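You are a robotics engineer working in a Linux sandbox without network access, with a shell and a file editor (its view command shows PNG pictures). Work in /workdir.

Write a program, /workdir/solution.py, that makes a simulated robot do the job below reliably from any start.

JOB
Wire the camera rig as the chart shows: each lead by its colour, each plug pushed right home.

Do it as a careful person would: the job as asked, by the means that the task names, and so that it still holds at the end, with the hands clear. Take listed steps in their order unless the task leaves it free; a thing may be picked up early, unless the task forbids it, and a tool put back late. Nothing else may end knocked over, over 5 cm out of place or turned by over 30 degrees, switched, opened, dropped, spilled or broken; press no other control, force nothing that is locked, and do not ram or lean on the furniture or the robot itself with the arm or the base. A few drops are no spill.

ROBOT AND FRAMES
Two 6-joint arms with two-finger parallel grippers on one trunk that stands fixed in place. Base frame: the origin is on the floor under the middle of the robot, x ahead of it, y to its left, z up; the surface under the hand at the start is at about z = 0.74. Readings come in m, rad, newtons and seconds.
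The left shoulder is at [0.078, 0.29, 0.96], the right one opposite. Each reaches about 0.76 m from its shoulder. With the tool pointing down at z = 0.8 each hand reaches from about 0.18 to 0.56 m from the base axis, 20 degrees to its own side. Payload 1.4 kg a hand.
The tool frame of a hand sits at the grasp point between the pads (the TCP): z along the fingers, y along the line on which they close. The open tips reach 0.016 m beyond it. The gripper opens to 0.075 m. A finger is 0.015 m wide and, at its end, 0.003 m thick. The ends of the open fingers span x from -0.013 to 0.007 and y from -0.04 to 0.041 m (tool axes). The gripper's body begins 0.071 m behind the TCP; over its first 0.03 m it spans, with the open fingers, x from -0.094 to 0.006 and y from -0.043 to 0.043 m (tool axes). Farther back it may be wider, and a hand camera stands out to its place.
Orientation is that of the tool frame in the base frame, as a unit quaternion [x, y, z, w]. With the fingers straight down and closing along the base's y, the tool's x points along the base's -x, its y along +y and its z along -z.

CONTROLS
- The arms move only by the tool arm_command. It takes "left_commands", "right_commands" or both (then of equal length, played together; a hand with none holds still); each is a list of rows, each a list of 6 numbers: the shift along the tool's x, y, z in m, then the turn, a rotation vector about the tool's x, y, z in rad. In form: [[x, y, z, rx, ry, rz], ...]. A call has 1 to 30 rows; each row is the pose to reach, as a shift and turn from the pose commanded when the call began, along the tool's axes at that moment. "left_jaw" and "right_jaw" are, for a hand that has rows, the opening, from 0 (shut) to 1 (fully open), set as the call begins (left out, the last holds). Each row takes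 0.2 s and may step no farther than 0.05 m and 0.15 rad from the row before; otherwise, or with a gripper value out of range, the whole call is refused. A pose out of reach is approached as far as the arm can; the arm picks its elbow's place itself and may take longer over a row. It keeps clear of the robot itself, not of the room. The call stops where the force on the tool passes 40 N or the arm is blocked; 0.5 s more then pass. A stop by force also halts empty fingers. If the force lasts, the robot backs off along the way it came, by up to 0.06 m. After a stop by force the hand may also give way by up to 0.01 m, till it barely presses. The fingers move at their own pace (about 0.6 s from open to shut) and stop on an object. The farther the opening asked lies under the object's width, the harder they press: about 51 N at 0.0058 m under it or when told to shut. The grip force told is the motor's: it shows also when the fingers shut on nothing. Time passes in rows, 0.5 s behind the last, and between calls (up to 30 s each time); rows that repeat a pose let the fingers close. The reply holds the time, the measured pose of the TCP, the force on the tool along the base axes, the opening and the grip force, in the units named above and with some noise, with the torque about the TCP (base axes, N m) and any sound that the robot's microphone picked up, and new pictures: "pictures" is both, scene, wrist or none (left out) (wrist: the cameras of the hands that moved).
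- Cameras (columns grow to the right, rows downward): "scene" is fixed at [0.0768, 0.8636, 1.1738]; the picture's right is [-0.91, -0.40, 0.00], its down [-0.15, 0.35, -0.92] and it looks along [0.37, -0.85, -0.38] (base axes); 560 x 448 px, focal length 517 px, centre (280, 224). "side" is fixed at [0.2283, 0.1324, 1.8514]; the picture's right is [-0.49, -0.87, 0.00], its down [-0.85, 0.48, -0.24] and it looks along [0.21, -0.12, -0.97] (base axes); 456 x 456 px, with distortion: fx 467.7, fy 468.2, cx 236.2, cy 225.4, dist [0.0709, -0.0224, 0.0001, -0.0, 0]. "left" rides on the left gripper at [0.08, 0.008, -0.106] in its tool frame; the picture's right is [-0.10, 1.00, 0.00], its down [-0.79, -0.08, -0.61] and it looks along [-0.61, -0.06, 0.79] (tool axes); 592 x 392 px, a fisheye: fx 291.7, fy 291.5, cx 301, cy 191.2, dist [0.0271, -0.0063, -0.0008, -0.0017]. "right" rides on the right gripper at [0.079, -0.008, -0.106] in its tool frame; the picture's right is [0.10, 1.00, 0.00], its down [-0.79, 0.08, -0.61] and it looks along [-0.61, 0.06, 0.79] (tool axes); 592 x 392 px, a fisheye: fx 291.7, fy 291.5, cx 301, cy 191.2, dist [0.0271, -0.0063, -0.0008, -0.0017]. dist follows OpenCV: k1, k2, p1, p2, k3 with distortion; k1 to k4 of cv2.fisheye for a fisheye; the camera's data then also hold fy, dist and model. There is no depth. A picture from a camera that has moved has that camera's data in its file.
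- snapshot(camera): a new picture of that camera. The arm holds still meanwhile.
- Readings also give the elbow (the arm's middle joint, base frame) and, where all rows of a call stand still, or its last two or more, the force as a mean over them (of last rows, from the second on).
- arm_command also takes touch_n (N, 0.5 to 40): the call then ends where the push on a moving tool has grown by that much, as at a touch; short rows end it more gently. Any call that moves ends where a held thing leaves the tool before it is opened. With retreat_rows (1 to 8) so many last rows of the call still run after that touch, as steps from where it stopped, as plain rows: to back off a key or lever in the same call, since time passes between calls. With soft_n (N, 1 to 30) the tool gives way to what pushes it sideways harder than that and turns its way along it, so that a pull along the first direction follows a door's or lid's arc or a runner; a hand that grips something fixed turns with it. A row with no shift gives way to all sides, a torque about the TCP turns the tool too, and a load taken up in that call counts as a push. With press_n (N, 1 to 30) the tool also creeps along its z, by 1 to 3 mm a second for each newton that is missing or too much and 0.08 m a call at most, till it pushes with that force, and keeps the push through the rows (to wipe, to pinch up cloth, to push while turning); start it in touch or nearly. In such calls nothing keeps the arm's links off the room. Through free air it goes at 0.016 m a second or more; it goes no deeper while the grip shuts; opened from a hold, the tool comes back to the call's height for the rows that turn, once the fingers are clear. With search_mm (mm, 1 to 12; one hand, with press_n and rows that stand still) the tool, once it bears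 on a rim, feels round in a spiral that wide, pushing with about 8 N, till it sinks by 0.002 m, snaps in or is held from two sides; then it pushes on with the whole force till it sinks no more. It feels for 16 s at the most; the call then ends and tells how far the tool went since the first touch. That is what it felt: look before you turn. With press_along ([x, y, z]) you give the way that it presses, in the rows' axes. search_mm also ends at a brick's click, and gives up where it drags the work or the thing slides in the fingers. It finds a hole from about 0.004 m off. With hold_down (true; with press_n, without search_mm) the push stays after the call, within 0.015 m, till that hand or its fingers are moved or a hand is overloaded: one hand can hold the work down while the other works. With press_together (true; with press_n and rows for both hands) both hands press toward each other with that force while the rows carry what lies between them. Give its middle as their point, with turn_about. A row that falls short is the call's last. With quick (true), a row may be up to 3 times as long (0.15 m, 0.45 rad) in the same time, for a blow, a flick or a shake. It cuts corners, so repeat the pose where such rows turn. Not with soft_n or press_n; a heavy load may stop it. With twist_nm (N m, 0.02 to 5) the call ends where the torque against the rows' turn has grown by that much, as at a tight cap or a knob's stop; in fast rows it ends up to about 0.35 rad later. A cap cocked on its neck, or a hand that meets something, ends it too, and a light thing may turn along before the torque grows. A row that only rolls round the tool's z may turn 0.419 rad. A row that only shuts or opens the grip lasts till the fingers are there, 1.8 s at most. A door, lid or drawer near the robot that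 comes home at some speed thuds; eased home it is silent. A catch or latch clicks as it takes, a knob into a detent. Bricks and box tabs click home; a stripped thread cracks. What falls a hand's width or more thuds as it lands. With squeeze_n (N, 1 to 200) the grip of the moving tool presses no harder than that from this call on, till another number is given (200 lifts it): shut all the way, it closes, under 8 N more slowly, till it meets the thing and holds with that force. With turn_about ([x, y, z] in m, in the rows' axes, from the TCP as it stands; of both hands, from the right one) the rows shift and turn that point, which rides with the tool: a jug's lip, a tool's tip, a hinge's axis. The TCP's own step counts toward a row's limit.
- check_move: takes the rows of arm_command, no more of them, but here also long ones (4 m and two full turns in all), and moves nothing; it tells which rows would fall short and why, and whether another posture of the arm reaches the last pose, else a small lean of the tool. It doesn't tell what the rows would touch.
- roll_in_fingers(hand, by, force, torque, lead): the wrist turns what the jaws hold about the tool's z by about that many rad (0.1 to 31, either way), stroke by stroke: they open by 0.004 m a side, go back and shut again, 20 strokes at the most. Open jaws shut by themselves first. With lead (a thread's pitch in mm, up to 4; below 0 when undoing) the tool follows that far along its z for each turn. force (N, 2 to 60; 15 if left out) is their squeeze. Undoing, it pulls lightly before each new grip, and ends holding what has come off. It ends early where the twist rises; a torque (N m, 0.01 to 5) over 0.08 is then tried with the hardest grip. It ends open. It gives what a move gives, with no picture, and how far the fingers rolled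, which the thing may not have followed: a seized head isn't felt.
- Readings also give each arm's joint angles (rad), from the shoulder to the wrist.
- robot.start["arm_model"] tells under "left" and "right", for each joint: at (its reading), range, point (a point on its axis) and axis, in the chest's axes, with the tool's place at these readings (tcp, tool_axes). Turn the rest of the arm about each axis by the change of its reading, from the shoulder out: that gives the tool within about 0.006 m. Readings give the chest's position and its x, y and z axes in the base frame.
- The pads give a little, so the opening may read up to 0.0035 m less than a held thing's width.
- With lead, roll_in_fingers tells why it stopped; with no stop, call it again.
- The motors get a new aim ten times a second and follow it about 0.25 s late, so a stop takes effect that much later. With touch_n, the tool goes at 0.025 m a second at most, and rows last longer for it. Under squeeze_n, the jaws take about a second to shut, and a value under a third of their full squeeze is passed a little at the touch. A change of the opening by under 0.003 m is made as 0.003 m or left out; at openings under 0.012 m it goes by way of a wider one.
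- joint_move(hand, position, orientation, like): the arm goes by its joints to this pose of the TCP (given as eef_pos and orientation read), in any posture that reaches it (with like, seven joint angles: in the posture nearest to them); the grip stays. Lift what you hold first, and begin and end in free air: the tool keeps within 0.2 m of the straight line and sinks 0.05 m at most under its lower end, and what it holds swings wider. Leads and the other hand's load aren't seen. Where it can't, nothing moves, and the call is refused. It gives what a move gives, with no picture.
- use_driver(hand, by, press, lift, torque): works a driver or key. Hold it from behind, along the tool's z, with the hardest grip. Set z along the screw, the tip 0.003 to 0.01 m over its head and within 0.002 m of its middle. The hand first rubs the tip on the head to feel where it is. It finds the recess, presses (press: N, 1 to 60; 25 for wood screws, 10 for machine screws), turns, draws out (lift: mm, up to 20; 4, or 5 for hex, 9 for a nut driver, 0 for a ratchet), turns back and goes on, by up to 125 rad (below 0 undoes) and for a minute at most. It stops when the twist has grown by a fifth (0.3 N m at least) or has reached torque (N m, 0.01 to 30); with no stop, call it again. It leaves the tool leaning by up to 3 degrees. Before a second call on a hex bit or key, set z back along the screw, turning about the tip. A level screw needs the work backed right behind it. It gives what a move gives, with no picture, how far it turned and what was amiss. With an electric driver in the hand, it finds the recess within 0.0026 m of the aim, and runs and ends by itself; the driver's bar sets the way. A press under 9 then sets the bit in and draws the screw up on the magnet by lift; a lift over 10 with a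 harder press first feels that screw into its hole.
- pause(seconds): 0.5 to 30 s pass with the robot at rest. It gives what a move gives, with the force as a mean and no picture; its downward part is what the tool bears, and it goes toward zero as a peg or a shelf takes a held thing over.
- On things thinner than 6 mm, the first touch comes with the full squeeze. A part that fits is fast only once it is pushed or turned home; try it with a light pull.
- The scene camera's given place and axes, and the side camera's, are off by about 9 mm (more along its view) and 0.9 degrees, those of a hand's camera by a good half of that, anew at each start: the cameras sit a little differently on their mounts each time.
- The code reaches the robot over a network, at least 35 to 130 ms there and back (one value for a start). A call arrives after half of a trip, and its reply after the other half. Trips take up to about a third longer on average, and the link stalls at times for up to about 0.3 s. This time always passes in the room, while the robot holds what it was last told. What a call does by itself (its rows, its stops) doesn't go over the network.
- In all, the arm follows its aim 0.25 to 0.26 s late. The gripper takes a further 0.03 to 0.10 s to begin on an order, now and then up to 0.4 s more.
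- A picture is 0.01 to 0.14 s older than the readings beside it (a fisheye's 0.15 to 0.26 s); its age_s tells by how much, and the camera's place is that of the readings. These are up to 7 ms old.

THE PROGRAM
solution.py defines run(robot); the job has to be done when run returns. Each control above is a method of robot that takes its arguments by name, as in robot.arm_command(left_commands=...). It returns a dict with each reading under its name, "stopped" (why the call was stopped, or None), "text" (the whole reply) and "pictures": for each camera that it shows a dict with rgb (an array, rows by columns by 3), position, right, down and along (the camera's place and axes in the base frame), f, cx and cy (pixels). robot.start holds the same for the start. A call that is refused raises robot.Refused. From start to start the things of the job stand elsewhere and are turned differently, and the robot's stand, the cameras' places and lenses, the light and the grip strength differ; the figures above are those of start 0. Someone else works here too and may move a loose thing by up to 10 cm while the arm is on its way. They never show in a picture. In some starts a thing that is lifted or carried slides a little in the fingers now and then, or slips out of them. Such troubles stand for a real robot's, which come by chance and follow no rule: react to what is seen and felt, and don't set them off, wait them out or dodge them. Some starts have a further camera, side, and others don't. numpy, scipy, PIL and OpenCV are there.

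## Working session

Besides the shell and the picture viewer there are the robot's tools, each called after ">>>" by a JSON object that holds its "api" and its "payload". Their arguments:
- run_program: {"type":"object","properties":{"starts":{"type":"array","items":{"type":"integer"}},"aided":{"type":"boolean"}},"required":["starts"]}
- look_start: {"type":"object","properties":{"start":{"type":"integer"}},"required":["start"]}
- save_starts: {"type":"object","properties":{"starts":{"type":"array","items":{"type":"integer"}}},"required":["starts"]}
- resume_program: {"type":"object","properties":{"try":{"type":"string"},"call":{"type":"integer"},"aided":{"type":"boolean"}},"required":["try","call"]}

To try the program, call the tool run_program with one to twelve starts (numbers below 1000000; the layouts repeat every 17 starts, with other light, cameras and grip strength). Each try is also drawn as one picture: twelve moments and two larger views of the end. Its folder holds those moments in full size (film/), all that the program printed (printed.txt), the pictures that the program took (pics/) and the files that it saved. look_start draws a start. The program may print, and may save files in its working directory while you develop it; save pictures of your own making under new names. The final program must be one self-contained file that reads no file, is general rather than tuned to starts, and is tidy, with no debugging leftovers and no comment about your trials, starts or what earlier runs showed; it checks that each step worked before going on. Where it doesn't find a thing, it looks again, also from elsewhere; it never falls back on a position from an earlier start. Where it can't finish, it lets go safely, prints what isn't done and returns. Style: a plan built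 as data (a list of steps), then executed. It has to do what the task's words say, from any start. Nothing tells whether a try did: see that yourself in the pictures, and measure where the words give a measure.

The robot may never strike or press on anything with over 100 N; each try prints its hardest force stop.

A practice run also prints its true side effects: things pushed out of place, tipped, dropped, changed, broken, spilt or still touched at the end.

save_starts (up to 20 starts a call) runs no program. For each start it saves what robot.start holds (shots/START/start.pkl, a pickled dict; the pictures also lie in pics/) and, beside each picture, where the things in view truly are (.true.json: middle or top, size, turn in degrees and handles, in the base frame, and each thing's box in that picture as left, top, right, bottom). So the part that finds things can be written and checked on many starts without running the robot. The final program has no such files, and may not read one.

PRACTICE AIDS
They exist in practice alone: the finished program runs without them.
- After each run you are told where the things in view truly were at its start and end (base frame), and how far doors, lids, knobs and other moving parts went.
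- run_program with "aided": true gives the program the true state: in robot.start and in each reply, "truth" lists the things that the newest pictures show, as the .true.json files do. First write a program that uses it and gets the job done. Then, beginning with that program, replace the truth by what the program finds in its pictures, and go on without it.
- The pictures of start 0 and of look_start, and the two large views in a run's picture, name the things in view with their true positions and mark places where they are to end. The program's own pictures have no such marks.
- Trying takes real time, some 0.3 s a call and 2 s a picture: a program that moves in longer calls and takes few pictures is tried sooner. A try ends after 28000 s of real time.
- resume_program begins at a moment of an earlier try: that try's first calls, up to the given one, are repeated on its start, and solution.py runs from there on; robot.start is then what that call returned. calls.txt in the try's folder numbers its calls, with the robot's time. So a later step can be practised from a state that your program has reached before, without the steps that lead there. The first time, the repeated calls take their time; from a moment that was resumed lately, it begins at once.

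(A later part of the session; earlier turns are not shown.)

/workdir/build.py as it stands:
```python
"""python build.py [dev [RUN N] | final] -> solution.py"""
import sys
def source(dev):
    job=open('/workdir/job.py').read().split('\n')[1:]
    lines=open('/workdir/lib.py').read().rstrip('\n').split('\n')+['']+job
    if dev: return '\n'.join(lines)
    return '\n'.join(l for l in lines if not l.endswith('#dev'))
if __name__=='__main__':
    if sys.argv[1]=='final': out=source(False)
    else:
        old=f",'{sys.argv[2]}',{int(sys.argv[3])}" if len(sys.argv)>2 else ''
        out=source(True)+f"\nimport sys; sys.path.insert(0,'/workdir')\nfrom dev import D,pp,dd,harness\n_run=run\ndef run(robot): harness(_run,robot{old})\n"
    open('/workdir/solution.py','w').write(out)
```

```bash
cd /workdir && ls && wc -l lib.py job.py dev.py build.py exp1.py && cat lib.py
```

```text
__pycache__
an1.py
an2.py
an3.py
build.py
collect.py
data
dev.py
ds.py
exp1.py
job.py
jt.py
lib.py
mont.py
old
pics
plot.py
rp.py
runs
shots
solution.py
start0
t1.py
t2.py
t3.py
t4.py
t5.py
t6.py
t7.py
t8.py
t9.py
v
  861 lib.py
  634 job.py
   79 dev.py
   13 build.py
   49 exp1.py
 1636 total
"""Wires the camera rig: seven leads, fourteen plugs.

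Everything is worked out in the rig's frame: the origin lies in the middle of the
devices' fronts at socket height, x points into the fronts, y to the left, z up.
"""
import itertools
import re

import cv2
import numpy as np
from scipy.ndimage import gaussian_filter1d
from scipy.spatial.transform import Rotation

MM = 0.001
DEG = np.pi / 180

# ------------------------------------------------------------------ geometry


def rotation(vector):
    return cv2.Rodrigues(np.asarray(vector, float))[0]


def skew(v):
    return np.array([[0, -v[2], v[1]], [v[2], 0, -v[0]], [-v[1], v[0], 0]])


class Pose:
    """A rigid frame: origin p and axes R (as columns)."""

    def __init__(self, p=(0, 0, 0), R=np.eye(3)):
        self.p, self.R = np.array(p, float), R

    def __matmul__(self, other):
        if isinstance(other, Pose):
            return Pose(self.p + self.R @ other.p, self.R @ other.R)
        return np.asarray(other) @ self.R.T + self.p

    def inv(self):
        return Pose(-self.R.T @ self.p, self.R.T)

    def nudged(self, step):
        """Shifted by step[:3] and turned about its own origin by step[3:]."""
        return Pose(self.p + step[:3], rotation(step[3:]) @ self.R)

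    def shifted(self, x=0.0, y=0.0, z=0.0):
        return Pose(self.p + (x, y, z), self.R)

    def minus(self, other):
        return np.r_[self.p - other.p, Rotation.from_matrix(self.R @ other.R.T).as_rotvec()]

    @property
    def yaw(self):
        return np.arctan2(-self.R[0, 1], self.R[1, 1])


def flat_pose(p, yaw=0.0):
    return Pose(p, rotation((0, 0, yaw)))


def tool_pose(p, yaw=0.0, tilt=0.0):
    """Fingers down and leaning forward by tilt, closing across the heading yaw."""
    return Pose(p, rotation((0, 0, yaw)) @ rotation((0, -tilt, 0)) @ np.diag([-1.0, 1.0, -1.0]))


class Lens:
    """The fisheye of a hand camera; points are in the camera's own axes."""

    def __init__(self, picture):
        self.f = np.array([picture["f"], picture.get("fy", picture["f"])])
        self.centre = np.array([picture["cx"], picture["cy"]])
        self.k = np.asarray(picture["dist"], float)

    def pixels(self, q):
        r = np.hypot(q[..., 0], q[..., 1]) + 1e-12
        t = np.arctan2(r, q[..., 2])
        s, k = t * t, self.k
        bent = t * (1 + s * (k[0] + s * (k[1] + s * (k[2] + s * k[3]))))
        return q[..., :2] * (bent / r)[..., None] * self.f + self.centre

    def slopes(self, q):
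        """How the pixels change with the points: n x 2 x 3."""
        here = self.pixels(q)
        return np.stack([(self.pixels(q + d) - here) / 1e-6 for d in np.eye(3) * 1e-6], -1)

    def motion_slopes(self, camera, points, pivot):
        """How the pixels of points change as they shift and turn about pivot: n x 2 x 6."""
        shift = self.slopes(camera.inv() @ points) @ camera.R.T
        return np.concatenate([shift, np.cross((points - pivot)[:, None], shift)], -1)


def sample(image, uv, mode=cv2.INTER_CUBIC):
    uv = np.asarray(uv, np.float32)
    if uv.ndim == 2:
        return cv2.remap(image, uv[:, None], None, mode)[:, 0]
    return cv2.remap(image, uv, None, mode)


def find_edges(image, uv, normals, reach):
    """Offset along each normal of the steepest fall of the image, and its strength.

    In an image of several channels any change counts as a fall.
    """
    t = np.arange(-reach - 2, reach + 2.01, 0.25)
    line = uv[:, None] + t[None, :, None] * normals[:, None]
    side = 0.7 * normals[:, None, ::-1] * [1, -1]
    profile = sum(sample(image, line + k * side) for k in (-1, 0, 1)) / 3
    fall = -4 * gaussian_filter1d(profile, 2.0, axis=1, order=1)
    if fall.ndim == 3:
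        fall = np.linalg.norm(fall, axis=2)
    i, rows = fall[:, 8:-8].argmax(1) + 8, np.arange(len(uv))
    a, b, c = fall[rows, i - 1], fall[rows, i], fall[rows, i + 1]
    offset = t[i] + 0.25 * np.clip(0.5 * (a - c) / np.minimum(a + c - 2 * b, -1e-6), -1, 1)
    return offset, np.where((i > 8) & (i < len(t) - 9), b, 0)


# ------------------------------------------------------------------- the rig

TABLE_Z = -41.8 * MM

# name: kind, y in mm, width of its lettering in mm
SOCKETS = {
    "NETWORK/LAN": ("lan", 386.5, 18.0),
    "RECORDER/LAN": ("lan", 296.5, 18.0),
    "RECORDER/CAM A": ("usb", 246.5, 28.45),
    "RECORDER/CAM B": ("usb", 196.5, 28.45),
    "CAMERA A/DATA": ("usb", 122.5, 23.5),
    "CAMERA A/SYNC": ("jack", 80.5, 24.2),
    "CAMERA B/DATA": ("usb", 17.5, 23.5),
    "CAMERA B/SYNC": ("jack", -24.5, 24.2),
    "TRIGGER/SYNC A": ("jack", -96.5, 32.8),
    "TRIGGER/SYNC B": ("jack", -141.5, 32.8),
    "TRIGGER/POWER": ("dc", -186.5, 32.7),
    "SUPPLY/TRIGGER": ("dc", -262.5, 34.7),
    "SUPPLY/LAMP": ("dc", -310.5, 25.4),
    "LAMP/POWER": ("dc", -386.5, 32.7),
}
# name: y, z, width and height of its title in mm, light (1) or dark (-1) lettering
DEVICES = {
    "NETWORK": (386.5, 23.7, 53.2, 7.8, -1),
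    "RECORDER": (246.5, 27.8, 81.5, 10.5, -1),
    "CAMERA A": (101.5, 27.9, 69.2, 9.7, 1),
    "CAMERA B": (-3.5, 27.9, 68.6, 9.7, 1),
    "TRIGGER": (-141.2, 27.8, 65.2, 10.5, -1),
    "SUPPLY": (-286.5, 27.8, 55.5, 10.5, -1),
    "LAMP": (-386.5, 27.9, 40.8, 10.7, -1),
}
HOLES = {"lan": (13.3, 9.5), "usb": (13.5, 6.0), "jack": (4.8,), "dc": (6.8,)}

# letter: advance, left and right bearing, in thousandths of the type size
GLYPHS = {
    "A": (722, 25, 25), "B": (722, 67, 44), "C": (722, 41, 24), "D": (722, 67, 42),
    "E": (667, 67, 38), "G": (778, 41, 57), "I": (278, 67, 67), "K": (722, 67, 10),
    "L": (611, 67, 30), "M": (833, 67, 67), "N": (722, 67, 67), "O": (778, 41, 41),
    "P": (667, 67, 33), "R": (722, 67, 20), "S": (667, 29, 36), "T": (611, 11, 11),
    "U": (722, 60, 62), "W": (944, 0, 0), "Y": (667, 17, 17), " ": (278, 0, 0),
}
KERNING = {" A": -37, "AT": -74, "TA": -74, "LY": -92}


def lettering(text):
    """The text in bold sans capitals, cropped to its ink."""
    strip, x = np.zeros((69, 100 * len(text)), np.float32), 0
    for i, letter in enumerate(text):
        advance, left, right = GLYPHS[letter]
        if letter != " ":
            ink = np.zeros((160, 200), np.uint8)
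            cv2.putText(ink, letter, (30, 120), cv2.FONT_HERSHEY_SIMPLEX, 3.0, 255, 14, cv2.LINE_AA)
            u, v, w, h = cv2.boundingRect(ink)
            a, b = round((x + left) / 10), round((x + advance - right) / 10)
            glyph = cv2.resize(ink[v:v + h, u:u + w], (b - a, 69), interpolation=cv2.INTER_AREA)
            strip[:, a:b] = np.maximum(strip[:, a:b], glyph / 255)
        x += advance + KERNING.get(text[i:i + 2], 0)
    inked = np.flatnonzero(strip.any(0))
    return strip[:, inked[0]:inked[-1] + 1]


def summit(scores):
    """Column, row and height of the best score, or None if it lies on the border."""
    _, top, _, (x, y) = cv2.minMaxLoc(scores)
    if not (0 < x < scores.shape[1] - 1 and 0 < y < scores.shape[0] - 1):
        return None
    n = scores[y - 1:y + 2, x - 1:x + 2].astype(float)
    mixed = (n[2, 2] + n[0, 0] - n[0, 2] - n[2, 0]) / 4
    curve = np.array([[n[1, 2] + n[1, 0] - 2 * top, mixed], [mixed, n[2, 1] + n[0, 1] - 2 * top]])
    if np.linalg.det(curve) <= 0:
        return None
    slope = np.array([n[1, 2] - n[1, 0], n[2, 1] - n[0, 1]]) / 2
    dx, dy = np.clip(-np.linalg.solve(curve, slope), -1, 1)
    return x + dx, y + dy, top


class Front:
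    """A drawing of the rig's front, cut into patches that can be found in pictures."""

    CELL, LEFT, TOP = 0.5, 450.0, 54.0
    SHAPE = (200, 1800)

    def __init__(self):
        self.patches = []
        fine = np.zeros((4 * self.SHAPE[0], 4 * self.SHAPE[1]), np.float32)
        for name, (y, z, width, height, shade) in DEVICES.items():
            self._write(fine, name, y, z, width, height, shade, -0.5)
        for name, (kind, y, width) in SOCKETS.items():
            device, label = name.split("/")
            height = 5.5 if label == "TRIGGER" else 6.7
            self._write(fine, label, y + 0.1, 13.0, width, height, DEVICES[device][4], 0.0)
            self._punch(fine, y, HOLES[kind])
        self.drawing = cv2.resize(fine, self.SHAPE[::-1], interpolation=cv2.INTER_AREA)
        self.points = np.array([patch[:3] for patch in self.patches]) * MM

    def _fine_place(self, y, z):
        return (self.LEFT - y) * 4 / self.CELL + 1.5, (self.TOP - z) * 4 / self.CELL + 1.5

    def _write(self, fine, text, y, z, width, height, shade, x):
        ink = lettering(text)
        (u, v), (rows, columns) = self._fine_place(y, z), ink.shape
        su, sv = width * 4 / self.CELL / columns, height * 4 / self.CELL / rows
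        warp = np.array([[su, 0, u - su * (columns - 1) / 2], [0, sv, v - sv * (rows - 1) / 2]])
        fine += shade * cv2.warpAffine(ink, warp, fine.shape[::-1])
        n = max(1, round(width / 13))
        for j in range(n):
            self.patches.append((x, y + width * (0.5 - (j + 0.5) / n), z, width / n / 2 + 1.5, height / 2 + 2))

    def _punch(self, fine, y, size):
        u, v = self._fine_place(y, 0.0)
        u0, v0 = int(u) - 80, int(v) - 60
        du, dv = np.meshgrid(np.arange(160) + u0 - u, np.arange(120) + v0 - v)
        half = np.array(size) * 2 / self.CELL + 0.5
        if len(size) == 1:
            hole = np.clip(half[0] - np.hypot(du, dv), 0, 1)
        else:
            hole = np.clip(half[0] - abs(du), 0, 1) * np.clip(half[1] - abs(dv), 0, 1)
        fine[v0:v0 + 120, u0:u0 + 160] -= hole
        self.patches.append((0.0, y, 0.0, size[0] / 2 + 3.5, size[-1] / 2 + 3.5))

    def match(self, view, camera, reach):
        """Rig points, the pixels where they are seen and weights, searched within reach mm."""
        rows, columns = self.SHAPE
        y, z = np.meshgrid(self.LEFT - (4 * np.arange(columns // 4) + 1.5) * self.CELL,
                           self.TOP - (4 * np.arange(rows // 4) + 1.5) * self.CELL)
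        uv = view.project(np.stack([0 * y, y, z], -1) * MM, camera).astype(np.float32)
        uv = cv2.resize(uv, (columns, rows))
        flat, free = sample(view.gray, uv), sample(view.open, uv, cv2.INTER_NEAREST)
        found, r = [], int(reach / self.CELL)
        for i, (_, y, z, half_w, half_h) in enumerate(self.patches):
            u, v = round((self.LEFT - y) / self.CELL), round((self.TOP - z) / self.CELL)
            a, b = int(half_w / self.CELL), int(half_h / self.CELL)
            su, sv = np.linalg.norm(uv[v, u + 1] - uv[v, u]), np.linalg.norm(uv[v + 1, u] - uv[v, u])
            if min(su, sv) < 0.55 * self.CELL or free[v - b:v + b + 1, u - a:u + a + 1].mean() < 0.97:
                continue
            pattern = self.drawing[v - b - 8:v + b + 9, u - a - 8:u + a + 9]
            pattern = cv2.GaussianBlur(pattern, (0, 0), 0.8 / su, sigmaY=0.8 / sv)[8:-8, 8:-8]
            window = flat[v - b - r:v + b + r + 1, u - a - r:u + a + r + 1]
            peak = summit(cv2.matchTemplate(window, pattern, cv2.TM_CCOEFF_NORMED))
            if peak and peak[2] > 0.6:
                found.append((i, y - (peak[0] - r) * self.CELL, z - (peak[1] - r) * self.CELL, peak[2]))
        found = np.array(found).reshape(-1, 4)
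        seen = view.project(np.c_[0 * found[:, 0], found[:, 1:3]] * MM, camera)
        return self.points[found[:, 0].astype(int)], seen, ((found[:, 3] - 0.5) / 0.4) ** 2

    def track(self, view, expected, spread, reaches=(8, 3, 2), start=None):
        """The camera's pose, its covariance and the number of patches that agree."""
        camera, prior, noise = start or expected, np.linalg.inv(spread), 0.3
        covariance, agreeing = spread, 0
        for reach in reaches:
            points, seen, weights = self.match(view, camera, reach)
            if len(points) < 4:
                return expected, spread, 0
            for turn in range(12):
                miss = view.project(points, camera) - seen
                slopes = -view.lens.motion_slopes(camera, points, camera.p)
                tolerance = 2 * max(noise, reach * 0.6 ** turn)
                w = weights / (1 + (miss ** 2).sum(1) / tolerance ** 2) ** 2 / noise ** 2
                covariance = np.linalg.inv(np.einsum("n,nik,nil->kl", w, slopes, slopes) + prior)
                pull = np.einsum("n,nik,ni->k", w, slopes, miss) + prior @ camera.minus(expected)
                camera = camera.nudged(-covariance @ pull)
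            agreeing = int((np.linalg.norm(view.project(points, camera) - seen, axis=1) < 0.6).sum())
        return camera, covariance, agreeing

    def guesses(self, view, camera):
        """Likely poses of the rig in the frame of camera, found by the devices' titles."""
        step, found = 3 * self.CELL, []
        drawing = cv2.GaussianBlur(self.drawing, (0, 0), 2.4)[::3, ::3]
        ys, zs = np.arange(0.7, -0.7, -step * MM), np.arange(0.88, 0.69, -step * MM)
        for x, yaw in itertools.product(np.arange(0.44, 0.70, 0.015), (0.0, -0.15, 0.15)):
            wall = flat_pose((x, camera.p[1], 0), yaw)
            grid = np.stack(np.broadcast_arrays(0.0, ys[None], zs[:, None]), -1)
            flat = sample(view.gray, view.project(wall @ grid, camera))
            for y, _, width, _, _ in DEVICES.values():
                u, a = round((self.LEFT - y) / step), int((width / 2 + 5) / step)
                scores = cv2.matchTemplate(flat, drawing[12:42, u - a:u + a + 1], cv2.TM_CCOEFF_NORMED)
                _, score, _, (column, row) = cv2.minMaxLoc(scores)
                origin = (0, ys[column + a] - y * MM, zs[row] - (self.TOP - 12 * step) * MM)
                found.append((score, wall @ Pose(origin)))
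        return [pose for _, pose in sorted(found, key=lambda item: -item[0])[:8]]


# --------------------------------------------------------------- the fingers

# Outline of a finger as the hand camera sees it: x, distance from the pad, z (tool axes).
FINGER = MM * np.array([[6.5, 21.5, -46.3], [6.3, 7.5, -12.3], [6.2, 2.6, 15.7], [5.5, 0.1, 15.0],
                        [-4.4, 0.0, 14.5], [-17.6, 0.1, 0.7], [-40.3, 1.6, -24.8]])
FINGER_ROOT = MM * np.array([[-90, 0, -70], [6, 10, -68]])
PALM = MM * np.array(list(itertools.product((-94, -45, 6), (-46, 0, 46), (-69, -110))), float)


def finger_points(points, width, side):
    return (points + [0, width / 2, 0]) * [1, side, 1]


def gripper_points(width):
    """A cloud of points that fills the fingers and the gripper's body."""
    finger = np.vstack([FINGER, FINGER_ROOT, FINGER[-3:] + [0, 0.003, 0]])
    return np.array([a + (b - a) * share
                     for corners in (finger_points(finger, width, 1), finger_points(finger, width, -1), PALM)
                     for a, b in itertools.combinations(corners, 2) for share in np.linspace(0, 1, 7)])


def finger_outline(width):
< truncated lines 360-621 >
...            break
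            windows = [cv2.getRectSubPix(layer, (121, 121), (i, j)) for layer in (inside, outside)]
            spot = np.array([self.xs[i], self.ys[j], self.LEVEL])
            matches = sorted((self._match(shape, spot, yaw, windows) for yaw in np.arange(-180, 180, 10) * DEG),
                             key=lambda item: -item[0])
            opposite = next(item for item in matches if item[1].R[:, 0] @ matches[0][1].R[:, 0] < -0.5)
            score, pose = max(matches[0], opposite,
                              key=lambda item: item[0] + 0.07 * len(self.trail(colour, shape, item[1], 4)))
            cv2.circle(mass, (i, j), 12, 0, -1)
            if score > 0.45:
                found.append((score, pose))
                ends = self.cells(pose @ np.array([[0, 0, 0], [-shape.length, 0, 0]])).round().astype(int)
                cv2.line(mass, tuple(ends[0]), tuple(ends[1]), 0, 24)
        return found

    def trail(self, colour, shape, pose, most=14):
        """Poses along a plug's cord, from its boot on, each heading toward the plug."""
        point, heading, found = pose @ np.array([-shape.length - shape.boot, 0, 0]), pose.yaw, []
        point[2], turns = TABLE_Z + 3 * MM, np.arange(-30, 31, 3) * DEG
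        for _ in range(most):
            ways = np.c_[np.cos(heading + turns), np.sin(heading + turns), 0 * turns]
            paints = self.view.paints_at(point - ways[:, None] * np.arange(3, 25, 1.0)[:, None] * MM)
            shares = np.where(paints == COLOURS.index(colour), 1, 0.35 * (paints != BARE)).mean(1)
            best = (gaussian_filter1d(shares, 2.0, mode="constant") - 0.1 * turns ** 2).argmax()
            if shares[best] < 0.5:
                break
            point, heading = point - 6 * MM * ways[best], heading + turns[best]
            found.append(flat_pose(point, heading))
        return found

    def _match(self, shape, spot, yaw, windows):
        """The best place near spot for a plug that points along yaw, and its score."""
        middle, eye = shape.lying(0, 0, yaw) @ Pose((shape.length / 2, 0, 0)), self.view.camera.p
        masks = np.zeros((2, 101, 101), np.uint8)
        for mask, part in zip(masks, shape.parts):
            rays = middle.shifted(*spot[:2]) @ part - eye
            corners = ((eye + rays * ((self.LEVEL - eye[2]) / rays[:, 2:]) - spot)[:, :2] / MM + 50) * 16
            cv2.fillConvexPoly(mask, cv2.convexHull(corners.astype(np.int32)), 1, shift=4)
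        plug = masks[0] | masks[1]
        rim = np.float32(cv2.dilate(plug, np.ones((9, 9), np.uint8)) - plug)
        core = np.float32(cv2.erode(masks[0], np.ones((2, 2), np.uint8)) + 2 * (masks[1] > masks[0]))
        scores = cv2.matchTemplate(windows[0], core, cv2.TM_CCORR) - cv2.matchTemplate(windows[1], rim, cv2.TM_CCORR)
        _, score, _, (u, v) = cv2.minMaxLoc(scores / core.sum())
        return score, middle.shifted(spot[0] + (u - 10) * MM, spot[1] + (v - 10) * MM)


# ------------------------------------------------------------------ the arms

JOINTS = [0, 1, 3, 4, 5, 6]


class Chain:
    """An arm's kinematics in the base frame."""

    def __init__(self, start, side):
        model = start["arm_model"][side]
        chest = Pose(start["chest position"], np.array(start["chest axes"], float).T)
        self.rest = np.array(model["at"])[JOINTS]
        self.limits = np.array(model["range"])[JOINTS]
        self.points = chest @ np.array(model["point"])[JOINTS]
        axes = np.array(model["axis"])[JOINTS] @ chest.R.T
        self.axes = axes / np.linalg.norm(axes, axis=1)[:, None]
        tool = chest @ Pose(model["tcp"], np.array(model["tool_axes"]).T)
        self.tool = Pose(tool.p, Rotation.from_matrix(tool.R).as_matrix())

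    def forward(self, q):
        """The tool's pose and its Jacobian."""
        link, points, axes = Pose(), [], []
        for axis, point, angle in zip(self.axes, self.points, q - self.rest):
            points.append(link @ point)
            axes.append(link.R @ axis)
            turn = rotation(axis * angle)
            link = link @ Pose(point - turn @ point, turn)
        tool = link @ self.tool
        return tool, np.vstack([np.cross(axes, tool.p - np.array(points)).T, np.transpose(axes)])

    def inverse(self, pose, q):
        """Joint angles near q that come as close to pose as the arm can."""
        for _ in range(30):
            tool, slopes = self.forward(q)
            miss = pose.minus(tool)
            if abs(miss).max() < 1e-6:
                break
            step = np.linalg.solve(slopes.T @ slopes + 1e-5 * np.eye(6), slopes.T @ miss)
            q = np.clip(q + step * min(1, 0.3 / abs(step).max()), *self.limits.T)
        return q


class Hand:
    """One arm with its camera.

    The joints' readings are off by a steady bias and by play that changes as they move;
    a Kalman filter estimates both, and the base's pose in the rig's frame, from pictures.
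    """

    PLAY = np.array([2.0, 2.0, 2.0, 3.0, 2.5, 2.5]) * 1e-3
    BACKLASH = np.array([2.8, 1.1, 0.5, 0.5, 0.5, 0.5]) * 1e-3
    DRAG = np.array([3.0, 13.0, 6.5, 5.0, 4.8, 4.0]) * 1e-3
    STIFFNESS = np.array([80.0, 80.0, 80.0, 10.0, 10.0, 10.0])

    def __init__(self, robot, side, front):
        self.robot, self.side, self.front = robot, side, front
        self.sign = 1 if side == "left" else -1
        self.chain = Chain(robot.start, side)
        self.q = self.motors = self.chain.rest
        self.state = np.zeros(12)
        self.spread = np.diag(np.r_[np.full(6, 0.035), self.PLAY, 0.03, 0.03, 0.02, 0.003, 0.003, 0.06] ** 2)
        self.base = Pose()
        self.sag, self.drag = np.zeros(6), self.DRAG + self.BACKLASH
        self.lag_spread = np.array([np.diag([0.004, 0.5 * drag]) ** 2 for drag in self.drag])
        self.load, self.sounds = None, []
        self.read(robot.start)
        self.aim, self.commanded = self.q, self.chain.forward(self.q)[0]
        picture = robot.start["pictures"][side]
        axes = Rotation.from_matrix(np.array([picture[k] for k in ("right", "down", "along")]).T)
        self.mount = self.commanded.inv() @ Pose(picture["position"], axes.as_matrix())
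        self.table = TABLE_RGB

    def read(self, reply):
        self.reply = reply
        reading = Pose(reply[self.side + "_eef_pos"], Rotation.from_quat(reply[self.side + "_orientation"]).as_matrix())
        counts = np.array(reply[self.side + "_joint angles"])[JOINTS]
        tool, slopes = self.chain.forward(counts)
        weights = np.repeat([0.12 * MM, 0.0008], 3) ** -2
        normal = slopes.T @ (weights[:, None] * slopes) + np.eye(6) / 0.0006 ** 2
        self.motors = counts + np.linalg.solve(normal, slopes.T @ (weights * reading.minus(tool)))
        q = np.clip(self.q, self.motors - self.BACKLASH, self.motors + self.BACKLASH)
        kept = np.r_[np.ones(6), np.exp(-abs(q - self.q) / 0.02 - 0.05), np.ones(6)]
        self.state = self.state * kept[:12]
        self.spread = self.spread * np.outer(kept, kept)
        self.spread[6:12, 6:12] += np.diag(self.PLAY ** 2 * (1 - kept[6:12] ** 2))
        self.spread[:6, :6] += np.eye(6) * 1e-5 * np.linalg.norm(q - self.q)
        self.q = q
        self.width = reply[self.side + "_gripper_width"]
        self.force = self.base.R @ reply.get(self.side + "_mean force", reply[self.side + "_contact_force"])

    @property
    def bias(self):
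        return self.state[:6] + self.state[6:]

    @property
    def tool(self):
        """Where the fingers truly are, in the rig's frame."""
        return self.base @ self.chain.forward(self.q + self.bias)[0]

    def joints_for(self, pose, near=None):
        """Joint readings at which the fingers are at pose."""
        return self.chain.inverse(self.base.inv() @ pose, (self.q if near is None else near) + self.bias) - self.bias

    def _camera_model(self):
        """The camera's expected pose, and how it changes with the filter's state."""
        tool, slopes = self.chain.forward(self.q + self.bias)
        camera = tool @ self.mount
        slopes[:3] -= skew(camera.p - tool.p) @ slopes[3:]
        slopes = np.vstack([self.base.R @ slopes[:3], self.base.R @ slopes[3:]])
        camera = self.base @ camera
        by_base = np.eye(6)
        by_base[:3, 3:] = -skew(camera.p - self.base.p)
        return camera, np.hstack([slopes, slopes, by_base])

    def view(self, picture):
        table = table_colour(picture["rgb"])
        self.table = self.table if table is None else table
        view = View(picture, self.mount, self.width, self.table)
        view.camera = self.tool @ self.mount
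        return view

    def sight(self, view, least=6):
        """Corrects the filter by the rig's lettering in view; tells whether enough of it was found."""
        expected, slopes = self._camera_model()
        spread = slopes @ self.spread @ slopes.T
        camera, covariance, view.patches = self.front.track(view, expected, spread)
        view.sighted = view.patches >= least
        if view.sighted:
            gain = self.spread @ slopes.T @ np.linalg.inv(spread)
            for _ in range(3):
                step = gain @ camera.minus(self._camera_model()[0])
                self.state, self.base = self.state + step[:12], self.base.nudged(step[12:])
            self.spread = self.spread - gain @ (spread - covariance) @ gain.T
        view.camera = self.tool @ self.mount
        return view.sighted

    def find_rig(self, view):
        """Looks for the rig anywhere in view; tells whether it was found."""
        loose, best = np.diag(np.repeat([0.03, 0.05], 3) ** 2), (0, None)
        for rig in self.front.guesses(view, view.camera):
            camera, _, patches = self.front.track(view, rig.inv() @ view.camera, loose, (8, 8, 4, 2))
            best = max(best, (patches, camera), key=lambda item: item[0])
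        if best[0] < 16:
            return False
        self.base = Pose(best[1].p - view.camera.p)
        _, slopes = self._camera_model()
        gain = self.spread @ slopes.T @ np.linalg.inv(slopes @ self.spread @ slopes.T)
        for _ in range(5):
            step = gain @ best[1].minus(self._camera_model()[0])
            self.state, self.base = self.state + step[:12], self.base.nudged(step[12:])
        if not self.sight(view):
            self.state, self.base = np.zeros(12), Pose()
        return view.sighted

    def reaches(self, pose, margin=0.01):
        """Whether the arm reaches pose with some room to spare, clear of the trunk and the other arm."""
        wrist = self.base.inv() @ pose @ np.array([0.05, 0, -0.16])
        if wrist[0] < 0.215 or self.sign * wrist[1] < -0.13:
            return False
        outward = pose.p - self.base @ self.chain.points[1]
        far = pose.shifted(*(margin * outward / np.linalg.norm(outward)))
        q = self.joints_for(far, self.chain.rest)
        miss = far.minus(self.base @ self.chain.forward(q + self.bias)[0])
        return abs(miss).max() < 1e-4 and abs(q[:, None] - self.chain.limits).min() > 0.06

    def send(self, aims, jaw=None, look=False, **options):
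        """Plays joint aims as rows; gives the view at their end if look is set."""
        poses, last = [], self.commanded
        longest = np.array([0.048, 0.145]) * (3 if options.get("quick") else 1)
        for aim in aims:
            span = self.chain.forward(aim)[0].minus(last)
            n = max(1, int(np.ceil((np.linalg.norm(span.reshape(2, 3), axis=1) / longest).max())))
            poses += [last.nudged(span * (i + 1) / n) for i in range(n)]
            last = poses[-1]
        if jaw is not None:
            options[self.side + "_jaw"] = float(np.clip(jaw / 0.075, 0, 1))
        self.stopped = None
        while poses and not self.stopped:
            part, poses = poses[:30], poses[30:]
            options[self.side + "_commands"] = [(self.commanded.inv() @ pose).minus(Pose()).tolist() for pose in part]
            reply = self.robot.arm_command(pictures="wrist" if look and not poses else "none", **options)
            self.read(reply)
            self.sounds += re.findall(r"[a-z]+", str(reply.get("heard", "")))
            self.aim, self.commanded, self.stopped = aims[-1], part[-1], reply["stopped"]
        if self.stopped:
            self.aim, self.commanded = self.motors, self.chain.forward(self.motors)[0]
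            self.lag_spread[:, 0, 0] += 0.015 ** 2
        if look:
            pictures = (self.robot.snapshot(camera=self.side) if poses else reply)["pictures"]
            return self.view(pictures[self.side])

    def heard(self, *sounds):
        """Whether one of these sounds came since they were last asked for."""
        before, self.sounds = self.sounds, [sound for sound in self.sounds if sound not in sounds]
        return before != self.sounds

    def lead_for(self, force, point):
        """How far the joints' aims must lead for the tool to press with force at point."""
        tool, slopes = self.chain.forward(self.q + self.bias)
        force, arm = self.base.R.T @ force, self.base.inv() @ point - tool.p
        return slopes.T @ np.r_[force, np.cross(arm, force)] / self.STIFFNESS

    def move(self, *waypoints, slow=0, press=None, hold=2, **options):
        """Goes in straight lines through poses, leading each joint by its friction.

        The last legs, slow of them, go gently. press is a lead on the joints that is added at the end.
        """
        aims, q, last = [], self.q, self.tool
        way = travel = np.zeros(6)
        for i, pose in enumerate(waypoints):
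            span, first = pose.minus(last), q
            stride = 0.005 if i >= len(waypoints) - slow else 0.035
            n = int(np.ceil(max(np.linalg.norm(span[:3]) / stride, np.linalg.norm(span[3:]) / 0.1, 1)))
            for k in range(1, n + 1):
                q, before = self.joints_for(last.nudged(span * k / n), q), q
                way = np.clip((q - before) / 5e-4, -1, 1)
                aims.append(q - self.sag + way * self.drag)
            last, travel = pose, q - first
        if press is not None:
            aims += [aims[-1] + press * share for share in (0.5, 1)]
        view = self.send(aims + aims[-1:] * hold, **options)
        if press is None and not self.stopped:
            self._learn(aims[-1] - self.q, way, abs(travel) > 0.008)
        return view

    def _learn(self, lag, way, moved):
        """Adapts the sag and friction of the joints that moved to how far they lag."""
        for j in np.flatnonzero(moved & (abs(way) == 1)):
            slope, spread = np.array([-1.0, way[j]]), self.lag_spread[j] + np.diag([6e-4, 3e-4]) ** 2
            doubt = np.sqrt(slope @ spread @ slope + 0.003 ** 2)
            gain = spread @ slope / doubt ** 2
            step = gain * np.clip(lag[j] - slope @ (self.sag[j], self.drag[j]), -4 * doubt, 4 * doubt)
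            self.sag[j], self.drag[j] = self.sag[j] + step[0], max(self.drag[j] + step[1], 0.001)
            self.lag_spread[j] = spread - np.outer(gain, slope @ spread)
```

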